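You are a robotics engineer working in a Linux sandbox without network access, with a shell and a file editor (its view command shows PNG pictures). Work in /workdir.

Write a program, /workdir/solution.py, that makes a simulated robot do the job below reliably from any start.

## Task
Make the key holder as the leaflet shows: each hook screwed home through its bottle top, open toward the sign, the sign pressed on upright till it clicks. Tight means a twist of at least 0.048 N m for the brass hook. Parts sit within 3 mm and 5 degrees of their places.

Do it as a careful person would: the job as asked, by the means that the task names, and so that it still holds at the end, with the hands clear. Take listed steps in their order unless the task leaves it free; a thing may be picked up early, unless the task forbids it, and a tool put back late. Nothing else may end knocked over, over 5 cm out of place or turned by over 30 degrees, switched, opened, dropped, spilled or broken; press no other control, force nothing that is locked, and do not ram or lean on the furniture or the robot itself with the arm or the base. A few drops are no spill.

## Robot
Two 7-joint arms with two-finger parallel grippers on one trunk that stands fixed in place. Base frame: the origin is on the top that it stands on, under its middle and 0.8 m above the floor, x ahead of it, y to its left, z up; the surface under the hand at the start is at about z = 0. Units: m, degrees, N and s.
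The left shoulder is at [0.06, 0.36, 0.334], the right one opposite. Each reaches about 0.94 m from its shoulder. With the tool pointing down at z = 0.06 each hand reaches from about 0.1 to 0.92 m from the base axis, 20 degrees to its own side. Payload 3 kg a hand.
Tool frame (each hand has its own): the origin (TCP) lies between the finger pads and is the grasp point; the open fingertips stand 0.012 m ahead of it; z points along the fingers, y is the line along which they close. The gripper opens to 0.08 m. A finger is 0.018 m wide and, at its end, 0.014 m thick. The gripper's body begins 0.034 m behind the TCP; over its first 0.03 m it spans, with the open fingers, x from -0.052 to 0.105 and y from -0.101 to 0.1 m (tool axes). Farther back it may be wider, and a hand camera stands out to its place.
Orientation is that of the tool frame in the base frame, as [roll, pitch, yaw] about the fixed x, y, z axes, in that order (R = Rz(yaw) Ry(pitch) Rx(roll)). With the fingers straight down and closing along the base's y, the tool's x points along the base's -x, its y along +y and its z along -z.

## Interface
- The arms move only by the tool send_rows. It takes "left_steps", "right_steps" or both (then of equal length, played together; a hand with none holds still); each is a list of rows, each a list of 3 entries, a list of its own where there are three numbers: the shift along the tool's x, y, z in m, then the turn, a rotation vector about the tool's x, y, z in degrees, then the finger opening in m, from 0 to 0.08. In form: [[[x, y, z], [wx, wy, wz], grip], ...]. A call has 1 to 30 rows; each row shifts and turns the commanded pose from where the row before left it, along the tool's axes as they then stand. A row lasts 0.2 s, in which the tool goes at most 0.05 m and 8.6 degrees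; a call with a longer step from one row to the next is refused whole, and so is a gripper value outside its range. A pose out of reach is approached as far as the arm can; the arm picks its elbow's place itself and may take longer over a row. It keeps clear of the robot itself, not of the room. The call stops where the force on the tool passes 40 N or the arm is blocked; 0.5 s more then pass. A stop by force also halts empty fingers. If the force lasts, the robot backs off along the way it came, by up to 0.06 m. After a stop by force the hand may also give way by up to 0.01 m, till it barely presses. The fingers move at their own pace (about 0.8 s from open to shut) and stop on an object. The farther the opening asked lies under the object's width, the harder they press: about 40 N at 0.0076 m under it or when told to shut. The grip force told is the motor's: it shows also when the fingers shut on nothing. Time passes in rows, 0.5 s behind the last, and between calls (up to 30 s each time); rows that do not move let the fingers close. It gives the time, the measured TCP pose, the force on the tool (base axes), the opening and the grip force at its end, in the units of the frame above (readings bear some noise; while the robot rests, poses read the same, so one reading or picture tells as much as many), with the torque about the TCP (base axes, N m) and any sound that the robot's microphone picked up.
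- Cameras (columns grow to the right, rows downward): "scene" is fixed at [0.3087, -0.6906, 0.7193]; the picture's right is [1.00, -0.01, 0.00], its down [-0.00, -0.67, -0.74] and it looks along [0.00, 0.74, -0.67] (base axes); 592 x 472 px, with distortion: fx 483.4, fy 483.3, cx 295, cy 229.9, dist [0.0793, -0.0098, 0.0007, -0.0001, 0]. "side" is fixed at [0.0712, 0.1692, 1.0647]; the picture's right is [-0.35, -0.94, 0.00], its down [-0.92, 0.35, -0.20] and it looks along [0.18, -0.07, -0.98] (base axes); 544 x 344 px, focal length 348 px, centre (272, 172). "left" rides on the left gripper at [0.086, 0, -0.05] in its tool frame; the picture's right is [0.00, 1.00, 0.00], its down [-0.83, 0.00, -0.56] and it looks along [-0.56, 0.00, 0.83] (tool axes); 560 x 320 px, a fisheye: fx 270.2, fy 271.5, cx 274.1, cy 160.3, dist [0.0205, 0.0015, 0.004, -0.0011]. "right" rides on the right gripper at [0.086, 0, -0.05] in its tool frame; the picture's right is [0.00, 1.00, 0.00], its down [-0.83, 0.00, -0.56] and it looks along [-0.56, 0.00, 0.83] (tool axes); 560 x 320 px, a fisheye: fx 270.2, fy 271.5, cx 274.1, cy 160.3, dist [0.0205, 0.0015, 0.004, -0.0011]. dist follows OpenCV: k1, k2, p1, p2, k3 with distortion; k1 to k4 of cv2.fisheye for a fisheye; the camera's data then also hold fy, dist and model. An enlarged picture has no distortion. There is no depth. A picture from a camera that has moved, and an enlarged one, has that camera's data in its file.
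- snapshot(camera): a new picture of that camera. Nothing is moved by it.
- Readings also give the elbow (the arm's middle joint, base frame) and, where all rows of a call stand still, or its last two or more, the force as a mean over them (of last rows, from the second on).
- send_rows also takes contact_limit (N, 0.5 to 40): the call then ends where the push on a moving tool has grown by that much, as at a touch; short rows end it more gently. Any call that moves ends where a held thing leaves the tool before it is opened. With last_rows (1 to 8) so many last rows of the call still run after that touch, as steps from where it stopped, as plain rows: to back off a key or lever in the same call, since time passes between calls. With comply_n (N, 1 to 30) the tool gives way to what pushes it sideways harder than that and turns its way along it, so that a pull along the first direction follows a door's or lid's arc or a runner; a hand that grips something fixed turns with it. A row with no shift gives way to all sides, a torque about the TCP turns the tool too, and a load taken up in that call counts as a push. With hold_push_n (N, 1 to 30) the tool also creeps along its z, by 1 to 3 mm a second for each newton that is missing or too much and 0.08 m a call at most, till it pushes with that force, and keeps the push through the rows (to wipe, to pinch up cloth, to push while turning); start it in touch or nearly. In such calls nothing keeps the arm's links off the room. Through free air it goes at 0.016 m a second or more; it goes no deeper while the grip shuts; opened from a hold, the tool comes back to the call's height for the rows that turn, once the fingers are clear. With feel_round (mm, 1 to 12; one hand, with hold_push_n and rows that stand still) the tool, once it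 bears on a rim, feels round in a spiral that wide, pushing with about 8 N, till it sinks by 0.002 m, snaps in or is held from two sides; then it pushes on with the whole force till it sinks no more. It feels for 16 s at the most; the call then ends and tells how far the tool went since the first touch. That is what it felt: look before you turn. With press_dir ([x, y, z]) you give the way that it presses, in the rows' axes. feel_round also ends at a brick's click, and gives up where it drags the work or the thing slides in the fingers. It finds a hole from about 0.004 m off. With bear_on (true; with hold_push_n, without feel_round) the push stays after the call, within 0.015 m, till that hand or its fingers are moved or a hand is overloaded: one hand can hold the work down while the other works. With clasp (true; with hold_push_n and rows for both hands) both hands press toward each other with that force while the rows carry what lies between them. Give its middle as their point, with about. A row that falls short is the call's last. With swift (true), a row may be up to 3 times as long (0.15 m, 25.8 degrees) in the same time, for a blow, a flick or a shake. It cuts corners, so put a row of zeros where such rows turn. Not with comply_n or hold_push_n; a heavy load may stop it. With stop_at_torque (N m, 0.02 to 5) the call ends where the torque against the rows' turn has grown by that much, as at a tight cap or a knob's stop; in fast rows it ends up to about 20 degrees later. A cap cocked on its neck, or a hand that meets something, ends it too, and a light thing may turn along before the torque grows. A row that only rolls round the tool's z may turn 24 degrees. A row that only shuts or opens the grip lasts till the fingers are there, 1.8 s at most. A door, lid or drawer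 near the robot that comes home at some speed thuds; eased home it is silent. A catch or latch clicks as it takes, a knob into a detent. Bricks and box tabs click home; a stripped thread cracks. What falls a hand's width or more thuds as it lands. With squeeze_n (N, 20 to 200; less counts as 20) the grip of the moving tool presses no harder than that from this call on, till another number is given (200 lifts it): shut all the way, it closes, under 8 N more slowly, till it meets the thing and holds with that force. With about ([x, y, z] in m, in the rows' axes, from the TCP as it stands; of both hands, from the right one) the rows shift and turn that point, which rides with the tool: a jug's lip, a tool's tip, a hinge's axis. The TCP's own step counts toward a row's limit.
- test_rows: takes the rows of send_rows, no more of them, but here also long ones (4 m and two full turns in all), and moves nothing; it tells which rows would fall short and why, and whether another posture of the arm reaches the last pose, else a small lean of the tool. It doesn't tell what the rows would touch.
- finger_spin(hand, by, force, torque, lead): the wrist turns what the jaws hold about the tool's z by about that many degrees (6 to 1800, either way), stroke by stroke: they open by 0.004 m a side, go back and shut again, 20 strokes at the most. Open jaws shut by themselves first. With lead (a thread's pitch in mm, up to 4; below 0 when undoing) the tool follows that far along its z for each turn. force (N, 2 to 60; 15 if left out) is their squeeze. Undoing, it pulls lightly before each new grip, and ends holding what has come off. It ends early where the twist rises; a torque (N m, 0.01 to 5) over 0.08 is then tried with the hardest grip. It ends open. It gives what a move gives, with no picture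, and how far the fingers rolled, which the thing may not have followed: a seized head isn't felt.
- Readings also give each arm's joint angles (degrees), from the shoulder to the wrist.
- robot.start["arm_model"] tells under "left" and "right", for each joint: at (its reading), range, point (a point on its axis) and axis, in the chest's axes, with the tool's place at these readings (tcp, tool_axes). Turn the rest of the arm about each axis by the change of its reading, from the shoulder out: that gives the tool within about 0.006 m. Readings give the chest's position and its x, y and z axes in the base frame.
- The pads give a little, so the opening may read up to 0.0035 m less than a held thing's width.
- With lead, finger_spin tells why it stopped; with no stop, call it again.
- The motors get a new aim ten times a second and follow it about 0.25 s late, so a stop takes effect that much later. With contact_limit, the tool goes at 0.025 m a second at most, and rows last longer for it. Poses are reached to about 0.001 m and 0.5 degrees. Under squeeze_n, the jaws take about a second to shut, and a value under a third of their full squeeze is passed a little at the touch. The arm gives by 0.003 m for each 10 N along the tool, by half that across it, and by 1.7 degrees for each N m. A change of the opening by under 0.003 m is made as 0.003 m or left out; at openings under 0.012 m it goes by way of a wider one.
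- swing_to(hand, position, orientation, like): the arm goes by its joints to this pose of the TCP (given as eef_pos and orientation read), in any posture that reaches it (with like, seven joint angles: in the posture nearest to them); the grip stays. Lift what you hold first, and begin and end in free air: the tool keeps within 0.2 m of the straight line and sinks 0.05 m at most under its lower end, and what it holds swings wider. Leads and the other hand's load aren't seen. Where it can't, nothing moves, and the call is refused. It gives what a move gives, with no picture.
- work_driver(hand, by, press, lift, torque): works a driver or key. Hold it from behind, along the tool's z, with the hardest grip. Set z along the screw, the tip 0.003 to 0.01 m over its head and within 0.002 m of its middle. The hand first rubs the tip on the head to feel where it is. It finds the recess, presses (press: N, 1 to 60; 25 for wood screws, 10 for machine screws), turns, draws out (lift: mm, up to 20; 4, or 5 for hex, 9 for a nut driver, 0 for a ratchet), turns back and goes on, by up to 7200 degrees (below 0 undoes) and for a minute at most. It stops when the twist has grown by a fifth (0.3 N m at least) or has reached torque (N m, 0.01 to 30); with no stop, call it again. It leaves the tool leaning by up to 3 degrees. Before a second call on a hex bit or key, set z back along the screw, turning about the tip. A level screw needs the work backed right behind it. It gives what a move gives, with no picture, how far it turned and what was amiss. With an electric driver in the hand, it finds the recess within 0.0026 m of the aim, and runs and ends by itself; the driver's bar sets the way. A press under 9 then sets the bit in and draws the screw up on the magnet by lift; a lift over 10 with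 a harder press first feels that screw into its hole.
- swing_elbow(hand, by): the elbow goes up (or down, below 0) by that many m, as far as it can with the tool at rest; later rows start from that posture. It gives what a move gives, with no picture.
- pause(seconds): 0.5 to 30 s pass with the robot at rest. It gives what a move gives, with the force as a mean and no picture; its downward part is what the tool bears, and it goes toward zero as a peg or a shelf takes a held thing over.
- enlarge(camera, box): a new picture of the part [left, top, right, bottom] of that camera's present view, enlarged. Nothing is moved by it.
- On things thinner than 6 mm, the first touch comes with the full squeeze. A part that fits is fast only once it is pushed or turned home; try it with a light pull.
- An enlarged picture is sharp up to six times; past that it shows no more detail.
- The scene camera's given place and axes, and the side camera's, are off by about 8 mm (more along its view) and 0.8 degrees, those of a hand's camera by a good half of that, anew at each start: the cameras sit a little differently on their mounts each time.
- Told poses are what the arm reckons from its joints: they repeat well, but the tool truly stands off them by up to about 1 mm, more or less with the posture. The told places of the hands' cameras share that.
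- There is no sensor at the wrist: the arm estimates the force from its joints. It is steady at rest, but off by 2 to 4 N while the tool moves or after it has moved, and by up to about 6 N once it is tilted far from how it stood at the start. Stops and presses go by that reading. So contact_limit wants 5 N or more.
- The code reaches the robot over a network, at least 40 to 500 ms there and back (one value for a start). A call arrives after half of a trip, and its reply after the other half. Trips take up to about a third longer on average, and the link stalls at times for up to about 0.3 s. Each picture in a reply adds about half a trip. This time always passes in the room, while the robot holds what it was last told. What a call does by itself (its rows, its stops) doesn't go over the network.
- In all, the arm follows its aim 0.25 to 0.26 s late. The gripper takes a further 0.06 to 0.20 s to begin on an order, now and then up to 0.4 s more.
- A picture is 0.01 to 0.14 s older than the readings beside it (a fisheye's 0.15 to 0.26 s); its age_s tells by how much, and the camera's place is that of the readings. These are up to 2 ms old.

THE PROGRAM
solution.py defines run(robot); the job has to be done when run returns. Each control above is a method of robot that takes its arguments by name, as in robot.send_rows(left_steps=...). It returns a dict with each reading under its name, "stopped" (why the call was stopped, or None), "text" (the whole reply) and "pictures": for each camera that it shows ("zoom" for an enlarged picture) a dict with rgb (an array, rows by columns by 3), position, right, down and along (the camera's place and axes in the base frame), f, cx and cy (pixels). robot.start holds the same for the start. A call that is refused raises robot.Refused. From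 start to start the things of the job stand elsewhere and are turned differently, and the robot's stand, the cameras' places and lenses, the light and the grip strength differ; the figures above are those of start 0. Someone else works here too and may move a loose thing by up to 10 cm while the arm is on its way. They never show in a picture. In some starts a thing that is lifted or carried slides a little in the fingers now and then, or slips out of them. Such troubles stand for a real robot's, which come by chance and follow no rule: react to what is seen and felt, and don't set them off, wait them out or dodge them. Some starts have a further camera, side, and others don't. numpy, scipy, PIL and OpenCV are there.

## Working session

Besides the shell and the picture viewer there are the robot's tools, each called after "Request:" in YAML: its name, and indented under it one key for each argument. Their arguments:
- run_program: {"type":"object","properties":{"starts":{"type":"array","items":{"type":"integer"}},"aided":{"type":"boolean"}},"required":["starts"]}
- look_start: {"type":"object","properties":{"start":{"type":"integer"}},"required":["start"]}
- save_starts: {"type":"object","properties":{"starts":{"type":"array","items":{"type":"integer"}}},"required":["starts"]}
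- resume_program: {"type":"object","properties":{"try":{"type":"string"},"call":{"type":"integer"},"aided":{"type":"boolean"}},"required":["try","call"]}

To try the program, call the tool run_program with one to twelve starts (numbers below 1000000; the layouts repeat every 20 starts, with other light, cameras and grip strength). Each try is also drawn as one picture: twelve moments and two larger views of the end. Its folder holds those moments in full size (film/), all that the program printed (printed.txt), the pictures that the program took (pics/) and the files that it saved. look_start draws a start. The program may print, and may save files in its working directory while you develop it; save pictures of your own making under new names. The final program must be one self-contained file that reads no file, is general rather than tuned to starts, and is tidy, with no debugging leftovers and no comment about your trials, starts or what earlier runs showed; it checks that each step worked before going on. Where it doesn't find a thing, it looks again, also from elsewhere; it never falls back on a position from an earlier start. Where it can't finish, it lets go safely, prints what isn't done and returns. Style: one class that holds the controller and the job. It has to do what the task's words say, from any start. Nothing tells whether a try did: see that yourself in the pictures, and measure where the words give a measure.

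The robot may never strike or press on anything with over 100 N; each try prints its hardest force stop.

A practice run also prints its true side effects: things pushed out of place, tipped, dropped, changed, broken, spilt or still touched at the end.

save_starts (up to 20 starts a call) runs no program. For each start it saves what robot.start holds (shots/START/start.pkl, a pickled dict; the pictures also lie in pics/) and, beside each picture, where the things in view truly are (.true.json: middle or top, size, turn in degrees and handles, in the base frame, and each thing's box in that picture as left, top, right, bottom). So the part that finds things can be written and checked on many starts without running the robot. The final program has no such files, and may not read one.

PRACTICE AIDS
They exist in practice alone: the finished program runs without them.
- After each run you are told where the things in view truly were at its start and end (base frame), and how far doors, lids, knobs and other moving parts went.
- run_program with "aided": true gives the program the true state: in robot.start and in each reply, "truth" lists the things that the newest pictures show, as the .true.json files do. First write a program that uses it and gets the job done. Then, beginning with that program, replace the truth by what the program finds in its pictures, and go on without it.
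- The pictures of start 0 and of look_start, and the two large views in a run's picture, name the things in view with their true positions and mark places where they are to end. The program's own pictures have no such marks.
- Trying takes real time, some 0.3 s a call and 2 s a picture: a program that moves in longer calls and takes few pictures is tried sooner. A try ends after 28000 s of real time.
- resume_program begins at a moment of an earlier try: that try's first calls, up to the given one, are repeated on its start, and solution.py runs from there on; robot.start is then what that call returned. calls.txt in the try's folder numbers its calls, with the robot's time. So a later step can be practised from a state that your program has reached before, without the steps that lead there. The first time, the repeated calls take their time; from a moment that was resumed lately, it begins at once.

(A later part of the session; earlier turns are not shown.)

View /workdir/tmp/a.png

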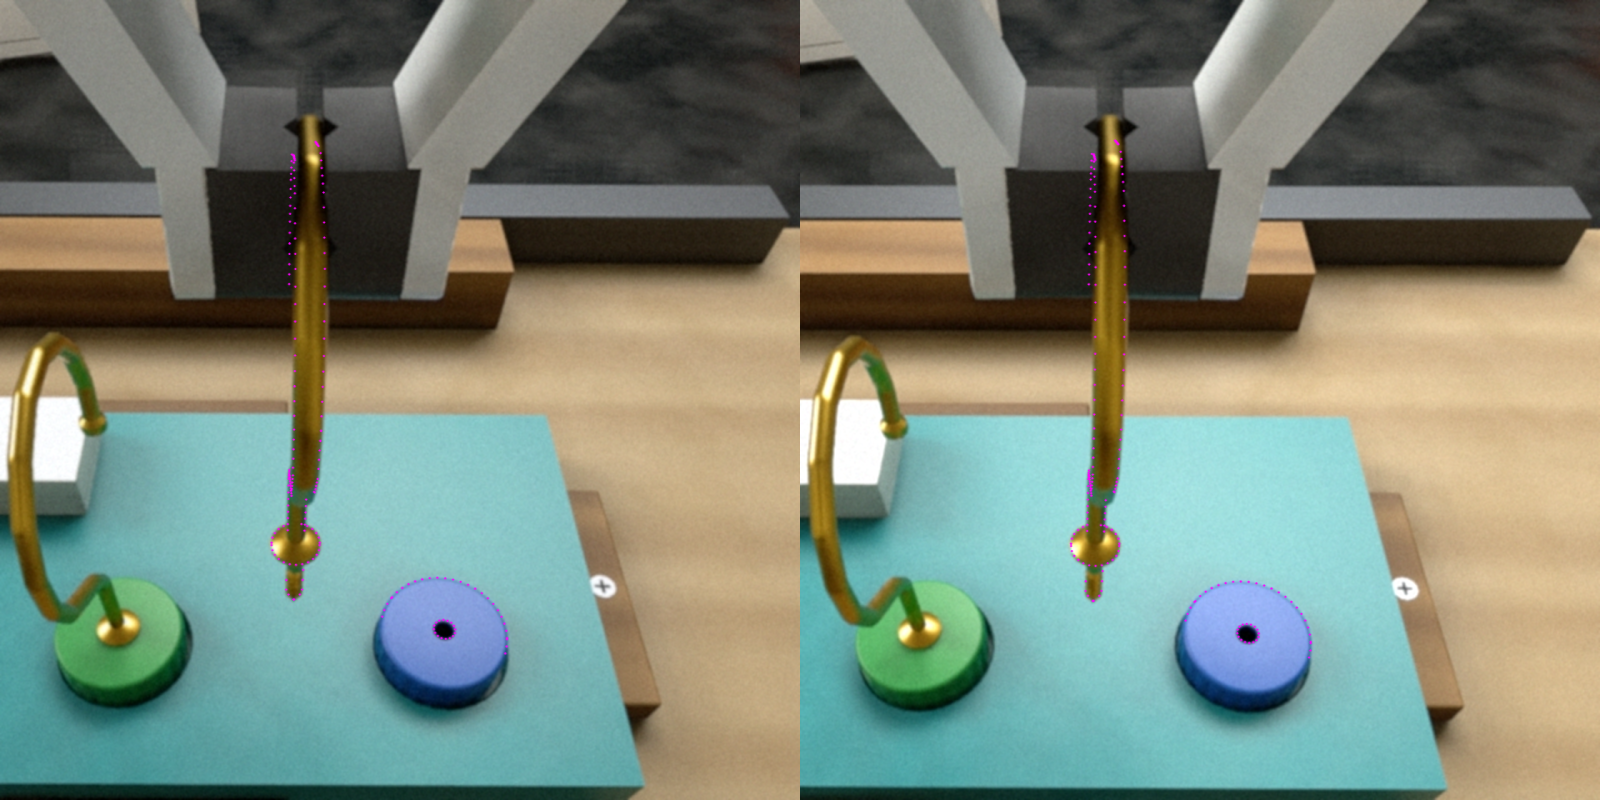

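```bash
cd /workdir && wc -l src/*.py solution.py && cat src/a_head.py src/b_control.py
```

```text
    88 src/a_head.py
   337 src/b_control.py
   391 src/c_camera.py
   194 src/d_find.py
   353 src/e_job.py
   304 src/f_hook.py
    94 src/g_run.py
  1761 solution.py
  3522 total
"""Makes the key holder: tops into their seats, the sign onto its pegs, the hooks screwed home.

Poses are 4 x 4 matrices, lengths are metres and angles degrees. The plaque's frame lies on the
table under its middle, with x toward the hook rack and y toward the red seat.
"""
import re

import cv2
import numpy as np
from scipy.optimize import least_squares
from scipy.spatial.transform import Rotation

MM = 0.001
UP = np.array([0.0, 0.0, 1.0])

# The arms: side of the trunk, and the turn that the last joint allows, counted from straight out.
SIDE, OTHER = {'left': 1, 'right': -1}, {'left': 'right', 'right': 'left'}
WRIST_RANGE = {'left': (-29, 299), 'right': (61, 389)}
WRIST_BACK, WRIST_ASIDE = 0.207, 0.088
ARM_SPAN = (0.2, 0.705)
UPRIGHT_RADIUS = 0.091
PARK_OUT, PARK_ASIDE, PARK_HEIGHT = 0.37, 0.24, 0.38
FINGERTIP = 0.012
GAP = 0.038
GOES, IN_A_ROW = 12, 4
LEANS = (0, 15, -15, 30, -30, 40, 50)
FINE_LEANS = LEANS + (-37, -22, -7, 7, 22, 35, 43, 46, 48, 52, 54, 57)

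# Solids as (x from, x to, y from, y to, z from, z to): the hand in the tool's frame, ...
HAND = [(-0.022, 0.022, -0.102, 0.102, -0.11, -0.034), (-0.032, 0.032, -0.06, 0.06, -0.11, -0.06),
        (-0.052, -0.026, -0.016, 0.016, -0.081, -0.046), (0.068, 0.095, -0.022, 0.022, -0.085, -0.049),
        (0.032, 0.106, -0.022, 0.022, -0.095, -0.06)]
FOREARM = (-0.06, 0.06, -0.06, 0.06, -0.30, -0.12)
# ... in the plaque's frame the board with what is fixed on it ...
BOARD = (-0.11, 0.18, -0.35, 0.35, 0.0, 0.009)
PLAQUE = (-0.055, 0.055, -0.19, 0.19, 0.009, 0.027)
RACK = (0.115, 0.145, -0.19, 0.19, 0.009, 0.032)
FITTINGS = [(-0.069, 0.069, -0.115, 0.115, 0.009, 0.018), (-0.034, 0.034, -0.205, 0.205, 0.009, 0.018),
            (0.154, 0.175, -0.3, 0.3, 0.009, 0.033), (0.028, 0.036, 0.036, 0.044, 0.027, 0.035),
            (0.028, 0.036, -0.044, -0.036, 0.027, 0.035), RACK]
# ... and the room left to the things on either side of the board, and to the leaflet that leans behind it.
KEEP_OUT = [(0.09, 0.7, -1.0, -0.455, 0.0, 0.23), (-0.11, 0.09, -1.0, -0.48, 0.0, 0.035),
            (-0.085, 0.025, -0.48, -0.417, 0.0, 0.022), (-0.095, 0.7, 0.433, 1.0, 0.0, 0.032)]
LEAFLET, LEAFLET_X, LEAFLET_LEAN = (0.0, 0.3, -0.25, 0.5, -0.1, 0.315), 0.215, 28
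# The part of the table in which loose parts are looked for: its middle's x and its size.
WATCHED_X, WATCHED = 0.025, np.array([0.48, 0.94])

# The leaflet's order of the tops, with each one's hue, the leeway of that hue and its least saturation.
TOPS = {'red': (0, 11, 0.25), 'orange': (22, 7, 0.4), 'yellow': (56, 15, 0.2),
        'green': (126, 19, 0.18), 'blue': (224, 20, 0.15)}
TEAL, BRASS, WOOD = (178, 16, 0.25), (46, 12, 0.5), (30, 14, 0.2)
SEAT_X, SEAT_PITCH, SEAT_FLOOR, SEAT_RADIUS, PILOT_RADIUS = -0.022, 0.075, 0.023, 0.016, 0.0019
TOP_RADIUS, TOP_HEIGHT, TOP_HOLE, TOP_GRIP = 0.015, 0.012, 0.0025, 0.0173
TOP_PROFILE = [(0.0149, 0.0), (0.0147, 0.011), (0.01455, 0.0116), (0.0137, 0.012)]

SIGN = (-0.06, 0.06, -0.015, 0.015, 0.0, 0.014)
SIGN_X, SIGN_GRIP = 0.032, 0.016
# How it can lie, flat or over an edge of the board: its height, and its tilts about its length and its width.
SIGN_LIES = [(0.009, 0, 0), (0.0, 0, 0), (0.006, 22, 0), (0.006, -22, 0), (0.009, 0, 9), (0.009, 0, -9)]
PEG_Y = 0.04
PEG_PROFILE = [(0.004, 0.0), (0.004, 0.006), (0.00275, 0.008)]
LETTERS = [np.array(outline) * MM for outline in (
    [(-20.5, 10.3), (-20.5, -10.2), (-16.4, -10.2), (-16.4, -0.6), (-14.3, -10.2), (-10.2, -10.2), (-12.8, 0.9),
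     (-10.5, 10.3), (-14.6, 10.3), (-16.4, 2.4), (-16.4, 10.3)],
    [(-9.3, 10.3), (-9.3, -10.2), (-0.9, -10.2), (-0.9, -6.2), (-5.2, -6.2), (-5.2, -1.5), (-1.3, -1.5), (-1.3, 2.4),
     (-5.2, 2.4), (-5.2, 6.3), (-1.1, 6.3), (-1.1, 10.3)],
    [(-0.2, 10.3), (2.9, -3.3), (2.9, -10.2), (6.7, -10.2), (6.7, -3.3), (9.9, 10.3), (5.9, 10.3), (4.8, 3.6),
     (3.7, 10.3)],
    [(15.4, 10.5), (12.8, 10.0), (11.4, 8.8), (10.6, 6.8), (10.7, 4.0), (11.7, 1.6), (15.9, -2.8), (16.5, -4.3),
     (16.4, -6.2), (15.5, -6.9), (14.5, -6.1), (14.5, -2.6), (10.6, -2.6), (10.7, -6.0), (11.3, -8.3), (13.0, -9.9),
     (15.7, -10.5), (18.3, -9.9), (19.7, -8.5), (20.5, -5.9), (20.5, -2.8), (19.4, -0.2), (15.2, 4.1), (14.4, 5.9),
     (15.3, 7.0), (16.3, 6.3), (16.4, 4.4), (20.4, 4.4), (20.2, 6.9), (19.4, 8.8), (17.8, 10.1)])]

# A hook, from the top of its loop down, with x the way that it is open.
RACK_X, HOOK_RACKED, HOOK_SET, HOOK_HOME = 0.13, 0.108, 0.113, 0.11
HOOK_LOOP = (-0.025, 0.025, -0.005, 0.005, -0.046, 0.002)
HOOK_SHANK = (-0.005, 0.005, -0.005, 0.005, -0.096, -0.046)
WIRE_RADIUS, HOOK_TIP = 0.00165, np.array([0.0, 0.0, -0.0968])
WIRE = np.array([(x, 0, z) for x, z in (
    (21.5, -31), (22.6, -20.5), (20.1, -12.5), (14.5, -5), (5.3, -1), (-4.2, -0.5), (-13.2, -4.2), (-19.7, -11),
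    (-22.7, -20), (-22.5, -29), (-18.2, -37.7), (-3.5, -49.7), (0, -55.7), (0, -73))]) * MM
COLLAR_PROFILE = [(0.00165, -0.073), (0.0048, -0.0752), (0.0048, -0.076)]
THREAD_PROFILE = [(0.00175, -0.085), (0.00175, -0.0928), (0.0001, -0.0968)]
NUDGES = np.array([(x, y, 0) for x, y in (
    (0, 0), (0, 0), (1.5, 0), (-1.5, 0), (0, 1.5), (0, -1.5), (3, 0), (-3, 0))]) * MM
HALF_TURNS, PAST_HOME, CLEAR_OF_LOOP, HOOK_GAP = 12, 8, 0.06, 0.02
HANDING_OVER = (0.38, 0.0, 0.26)


class KeyHolder:
    """The controller of the two arms and their cameras, and the job that is done with them."""

    def __init__(self, robot):
        self.robot = robot
        self.reading = dict(robot.start)
        chest = np.array(robot.start['chest position'])
        self.shoulder = {hand: chest + robot.start['arm_model'][hand]['point'][0] for hand in SIDE}
        self.uprights = np.array([chest[:2] - (0.03, 0)] + [shoulder[:2] for shoulder in self.shoulder.values()])
        self.bulk = np.vstack([self.filled(solid, 0.04) for solid in HAND + [FOREARM]])
        self.aim = {hand: self.measured(hand) for hand in SIDE}
        self.opening = dict.fromkeys(SIDE, 0.08)
        self.lens = {hand: robot.start['pictures'][hand] for hand in SIDE}
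        self.mount = {hand: self.between(self.aim[hand], self.told_camera(self.lens[hand])) for hand in SIDE}
        self.mount_error = {hand: np.eye(4) for hand in SIDE}
        self.hand = None
        self.held, self.held_aside = None, None
        self.plaque = None
        self.parts = {}
        self.done = set()
        self.vain_views, self.refusals, self.blocked_grasps = [], [], []
        self.clicked = self.cramped = False

    # ---- Geometry ----

    @staticmethod
    def pose(shift=(0, 0, 0), turn=(0, 0, 0)):
        pose = np.eye(4)
        pose[:3, :3] = Rotation.from_rotvec(np.array(turn, float), degrees=True).as_matrix()
        pose[:3, 3] = shift
        return pose

    @staticmethod
    def turn_of(pose):
        return Rotation.from_matrix(pose[:3, :3]).as_rotvec(degrees=True)

    @staticmethod
    def between(start, end):
        return np.linalg.inv(start) @ end

    @staticmethod
    def carry(pose, points):
        return np.asarray(points, float) @ pose[:3, :3].T + pose[:3, 3]

    @staticmethod
    def tilt_of(pose):
        return np.degrees(np.arccos(min(1.0, abs(pose[2, 2]))))

    @staticmethod
    def heading_of(pose):
        return np.degrees(np.arctan2(pose[1, 0], pose[0, 0]))

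    @staticmethod
    def wrapped(angle, middle=0.0):
        return (angle - middle + 180) % 360 - 180 + middle

    @staticmethod
    def ring(radius, height=0.0, count=48):
        angles = np.arange(count) * 2 * np.pi / count
        return np.c_[radius * np.cos(angles), radius * np.sin(angles), np.full(count, height)]

    @staticmethod
    def filled(solid, spacing):
        spans = [np.linspace(low, high, int(np.ceil((high - low) / spacing)) + 1)
                 for low, high in np.reshape(solid, (3, 2))]
        return np.stack(np.meshgrid(*spans), -1).reshape(-1, 3)

    @staticmethod
    def combinations(*choices):
        return np.stack(np.meshgrid(*choices), -1).reshape(-1, len(choices)).astype(float)

    def close(self, pose, other, distance, angle):
        step = self.between(pose, other)
        return np.linalg.norm(step[:3, 3]) < distance and np.linalg.norm(self.turn_of(step)) < angle

    def raised(self, pose, height):
        return self.pose(height * UP) @ pose

    def backed(self, tool, distance):
        return tool @ self.pose((0, 0, -distance))

    def downward(self, point, heading, lean=0.0):
        """The tool pointing down at a point, its camera toward a heading, leant about its closing line."""
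        return self.pose(point, heading * UP) @ self.pose(turn=(180, 0, 0)) @ self.pose(turn=(0, lean, 0))

    @staticmethod
    def swing(axis, onto=UP):
        """The shortest turn that takes the direction onto to the direction axis."""
        hinge = np.cross(onto, axis)
        sine = np.linalg.norm(hinge)
        return hinge / max(sine, 1e-9) * np.degrees(np.arctan2(sine, onto @ axis))

    # ---- Reach and room ----

    def wrist(self, hand, tool):
        """How far the wrist is from the shoulder, and the last joint's turn, for a pose of the tool."""
        along = tool[:3, 2]
        flange = tool[:3, 3] - WRIST_BACK * along - self.shoulder[hand]
        outward = flange - (flange @ along) * along
        outward /= np.linalg.norm(outward)
        turn = np.degrees(np.arctan2(-tool[:3, 0] @ np.cross(along, outward), tool[:3, 0] @ outward))
        return np.linalg.norm(flange - WRIST_ASIDE * outward), self.wrapped(turn, np.mean(WRIST_RANGE[hand]))

    def elbow_room(self, hand, tool):
        """How freely the hand moves near the robot itself: zero where it can go no nearer, one where it is free."""
        aside = np.linalg.norm(self.carry(tool, self.bulk)[:, None, :2] - self.uprights, axis=2).min()
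        return min((aside - UPRIGHT_RADIUS) / 0.02, (self.wrist(hand, tool)[0] - ARM_SPAN[0]) / 0.07)

    def strain(self, hand, tool):
        """Zero for a pose in easy reach, one at the edge of the arm's range, infinite beyond it."""
        span, turn = self.wrist(hand, tool)
        low, high = WRIST_RANGE[hand]
        spare = min(self.elbow_room(hand, tool), (ARM_SPAN[1] - span) / 0.035, (min(turn - low, high - turn) - 5) / 35)
        return max(0.0, 1 - spare) if spare >= 0 else np.inf

    def obstacles(self, but=None):
        """All that stands in the way, as frame, solid and the rounding of its upright edges."""
        found = [(np.eye(4), (-1, 2, -2, 2, -1, 0.28 if self.plaque is None else 0.0), 0.0)]
        if self.plaque is not None:
            found += [(self.plaque, solid, 0.0) for solid in [BOARD, PLAQUE] + FITTINGS + KEEP_OUT]
            found.append((self.plaque @ self.pose((LEAFLET_X, 0, 0), (0, LEAFLET_LEAN, 0)), LEAFLET, 0.0))
        if self.held_aside:
            found += [(self.aim[OTHER[self.hand]], solid, 0.0) for solid in HAND + [FOREARM]]
        for name, pose in self.parts.items():
            if name != but and not (self.held and self.held[0] == name):
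                found += [(pose, solid, rounding) for solid, rounding in self.shape(name)]
        frames = np.linalg.inv(np.array([frame for frame, _, _ in found]))
        solids = np.array([solid for _, solid, _ in found]).reshape(-1, 3, 2)
        frames[:, :3, 3] -= solids.mean(2)
        return frames, np.diff(solids)[..., 0] / 2, np.array([rounding for _, _, rounding in found])

    @staticmethod
    def shape(name):
        if name in TOPS:
            return [((-TOP_RADIUS, TOP_RADIUS, -TOP_RADIUS, TOP_RADIUS, 0.0, TOP_HEIGHT), TOP_RADIUS)]
        return [(SIGN, 0.0)] if name == 'sign' else [(HOOK_LOOP, 0.0), (HOOK_SHANK, 0.0)]

    def body(self, opening, load=None):
        """Points that fill the hand, and the part that it holds, in the tool's frame."""
        half = opening / 2
        finger = np.vstack([self.filled((-0.009, 0.009, half, half + 0.0145, -0.004, FINGERTIP), 0.006),
                            self.filled((-0.01, 0.01, half + 0.006, half + 0.027, -0.034, -0.014), 0.011)])
        points = [finger, finger * (1, -1, 1), self.filled(FOREARM, 0.04)]
        points += [self.filled(solid, 0.015) for solid in HAND]
        if load:
            points += [self.carry(load[1], self.filled(solid, 0.012)) for solid, _ in self.shape(load[0])]
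        return np.vstack(points)

    @staticmethod
    def room(pose, points, obstacles):
        """The least distance from points, given in a pose's frame, to the obstacles."""
        frames, halves, roundings = obstacles
        placed = frames @ pose
        beyond = np.abs(points @ placed[:, :3, :3].transpose(0, 2, 1) + placed[:, None, :3, 3]) - halves[:, None]
        flat = np.maximum(beyond[..., :2] + roundings[:, None, None], 0)
        aside = np.maximum(np.hypot(flat[..., 0], flat[..., 1]) - roundings[:, None], 0)
        return np.hypot(aside, np.maximum(beyond[..., 2], 0)).min()

    # ---- Motion ----

    def measured(self, hand):
        pose = self.pose(self.reading[hand + '_eef_pos'])
        pose[:3, :3] = Rotation.from_euler('xyz', self.reading[hand + '_orientation'], degrees=True).as_matrix()
        return pose

    def width(self):
        return self.reading[self.hand + '_width']

    def rows(self, poses):
        steps = [self.between(start, end) for start, end in zip([self.aim[self.hand]] + poses, poses)]
        return [[step[:3, 3].tolist(), self.turn_of(step).tolist(), self.opening[self.hand]] for step in steps]

    def send(self, rows, **options):
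        """Plays rows on the working hand. Tells whether a stop that the options ask for ended them."""
        hand = self.hand
        reply = self.robot.send_rows(**{hand + '_steps': rows}, **options)
        self.reading.update(reply)
        self.clicked |= any(sound in str(reply.get('heard')) for sound in ('snap', 'click'))
        for shift, turn, _ in rows:
            self.aim[hand] = self.aim[hand] @ self.pose(shift, turn)
        short = 'out of reach' in reply['text'] and not self.close(self.aim[hand], self.measured(hand), 0.004, 3)
        self.cramped = short or 'blocked' in str(reply['stopped'])
        if reply['stopped'] or short:
            self.aim[hand] = self.measured(hand)
        if self.held and self.width() < self.held[2] / 2:
            name, self.held = self.held[0], None
            if name in self.loose():
                del self.parts[name]
            raise RuntimeError(f'the {self.title(name)} left the fingers')
        if short or (reply['stopped'] and not {'contact_limit', 'stop_at_torque'} & set(options)):
            raise RuntimeError(reply['stopped'] or 'a pose was out of reach')
        return bool(reply['stopped'])

    def follow(self, poses, **options):
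        rows = self.rows(poses)
        return any(self.send(rows[first:first + 30], **options) for first in range(0, len(rows), 30))

    def line(self, start, end, pace=0.04):
        shift, turn = end[:3, 3] - start[:3, 3], self.turn_of(self.between(start, end))
        count = max(1, int(np.ceil(max(np.linalg.norm(shift) / pace, np.linalg.norm(turn) / 8.4))))
        return [self.pose(shift * share) @ start @ self.pose(turn=turn * share)
                for share in np.arange(1, count + 1) / count]

    def move(self, goal, pace=0.04, rest=0, **options):
        return self.follow(self.line(self.aim[self.hand], goal, pace) + [goal] * rest, **options)

    def settle_at(self, goal):
        """Goes to a near pose and takes out what the arm is left off it by."""
        self.move(goal, 0.02, rest=2)
        self.aim[self.hand] = self.measured(self.hand)
        if np.linalg.norm((self.aim[self.hand] - goal)[:3, 3]) > 0.3 * MM:
            self.move(goal, rest=1)

    def feel_to(self, goal, pace, enough=0.0):
        """Moves toward a goal till the tool meets something, or is near enough. Returns how far short it is left.

        The force that the arm reckons can mimic a touch, so a touch counts only if a second go gets no farther.
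        """
        short = np.inf
        while self.move(goal, pace, contact_limit=8):
            before, short = short, np.linalg.norm((self.aim[self.hand] - goal)[:3, 3])
            if short <= enough or before - short < 0.8 * MM:
                return short
        return 0.0

    def set_opening(self, opening, **options):
        self.opening[self.hand] = opening
        self.send([[[0, 0, 0], [0, 0, 0], opening]], **options)

    def sweep(self, start, goal):
        """Poses from start to goal that turn the wrist the way that it can go."""
        ends = []
        for tool in (start, goal):
            lean = self.swing(-tool[:3, 2])
            out = tool[:3, 3] - WRIST_BACK * tool[:3, 2] - self.shoulder[self.hand]
            heading = self.wrapped(self.heading_of(self.pose(turn=-lean) @ tool),
                                   np.degrees(np.arctan2(out[1], out[0])) + self.wrist(self.hand, tool)[1])
            ends.append(np.r_[tool[:3, 3], lean, heading])
        change = ends[1] - ends[0]
        count = max(1, int(np.ceil(max(np.linalg.norm(change[:3]) / 0.038, np.linalg.norm(change[3:]) / 8))))
        return [self.pose(state[:3], state[3:6]) @ self.downward((0, 0, 0), state[6])
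                for state in np.linspace(ends[0], ends[1], count + 1)]

    def arched(self, poses, direction, free):
        """The poses, each shifted in a direction till it is free, and then as far as makes them one arch."""
        needs = [next((shift for shift in np.arange(0, 0.4, 0.01) if free(self.pose(shift * direction) @ pose)), 0.0)
                 for pose in poses]
        arch = np.array(needs)
        for first in range(len(needs)):
            for last in range(first + 2, len(needs)):
                chord = np.linspace(needs[first], needs[last], last - first + 1)
                arch[first:last + 1] = np.maximum(arch[first:last + 1], chord)
        return [self.pose(shift * direction) @ pose for pose, shift in zip(poses, arch)]

    def route(self, goal):
        """Poses to the goal that bow out from the robot and arch over all obstacles."""
        hand, start = self.hand, self.aim[self.hand]
        points, obstacles = self.body(max(self.width(), self.opening[hand]), self.held), self.obstacles()
        poses = self.sweep(start, goal)
        if len(poses) > 2:
            bowed = self.arched(poses, np.array([1.0, 0, 0]), lambda pose: self.elbow_room(hand, pose) > 0.6)
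            poses = [start] + bowed[1:-1] + [goal]
        poses = self.arched(poses, UP, lambda pose: self.room(pose, points, obstacles) > 0.016)
        rise, fall = poses[0][2, 3] > start[2, 3] + MM, poses[-1][2, 3] > goal[2, 3] + MM
        poses = [start] + poses[:1] * 2 * int(rise) + poses[1:] + [poses[-1], goal] * int(fall)
        return [pose for before, after in zip(poses, poses[1:]) for pose in self.line(before, after, 0.048)]

    def reaches(self, poses, leeway=3):
        """Asks the robot whether the working hand can follow these poses; a few of the first may fall short."""
        poses = poses[::-1][::len(poses) // 28 + 1][::-1]
        text = self.robot.test_rows(**{self.hand + '_steps': self.rows(poses)})['text']
        short = re.search(r'fall short: row (?:\d+, )*(\d+)', text)
        return short is None or int(short[1]) <= min(leeway, len(poses) - 4)

    def ease_out(self):
        """Frees a hand that has come to the edge of the arm's range, by a short move up and away from that edge."""
        hand, start, self.cramped = self.hand, self.aim[self.hand], False
        points, obstacles, ways = self.body(self.width(), self.held), self.obstacles(), []
        for shift in (-0.06 * start[:3, 2], *self.ring(0.02, 0.055, 8), *self.ring(0.05, 0.035, 8)):
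            poses = self.line(start, self.pose(shift) @ start, 0.01)
            room = min(self.room(pose, points, obstacles) for pose in poses)
            ways.append((min(self.strain(hand, poses[-1]), 2) + 3 * max(0.0, 1 - room / 0.003), poses))
        for _, poses in sorted(ways, key=lambda way: way[0]):
            if self.reaches(poses, leeway=0):
                self.follow(poses, contact_limit=10)
                break

    def travel(self, goal, opening=None):
        if opening is not None:
            self.opening[self.hand] = opening
        self.follow(self.route(goal) + [goal] * 2)
        self.aim[self.hand] = self.measured(self.hand)

    def park(self):
        if self.hand:
            place = self.shoulder[self.hand] + (PARK_OUT, PARK_ASIDE * SIDE[self.hand], 0)
            self.travel(self.downward((*place[:2], PARK_HEIGHT), 180))
            self.hand = None
        return True

    def use(self, hand):
        """Makes this the working hand; the other one waits out of its way."""
        if self.hand != hand:
            self.park()
            self.hand = hand

    def switch_to(self, hand):
        """Makes this the working hand while the other one stays where it is, with what it holds."""
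        self.hand, self.held, self.held_aside = hand, self.held_aside, self.held

    def first_in_reach(self, options):
        """Of (cost, hand, poses to pass, ...) the cheapest that the robot says it can follow.

        A refusal counts against that hand's options at that place, and most against those that end in a like pose.
        """
        costs, hands = np.array([option[0] for option in options], float), np.array([option[1] for option in options])
        ends = np.reshape([option[2][-1] for option in options], (-1, 4, 4))

        def doubt(hand, refused):
            there = (hands == hand) & (np.linalg.norm((ends - refused)[:, :3, 3], axis=1) < 0.13)
            return there * (0.1 + np.maximum(0, 0.4 - np.linalg.norm(ends - refused, axis=(1, 2))))

        costs += sum(doubt(*refusal) for refusal in self.refusals)
        for _ in range(70):
            if not np.isfinite(costs).any():
                break
            best = np.argmin(costs + 0.4 * (hands != self.hand))
            _, hand, poses = options[best][:3]
            self.use(hand)
            if self.reaches(self.route(poses[0]) + list(poses[1:])):
                return options[best]
            self.refusals.append((hand, poses[-1]))
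            costs += doubt(hand, poses[-1])
            costs[best] = np.inf
        return None
```

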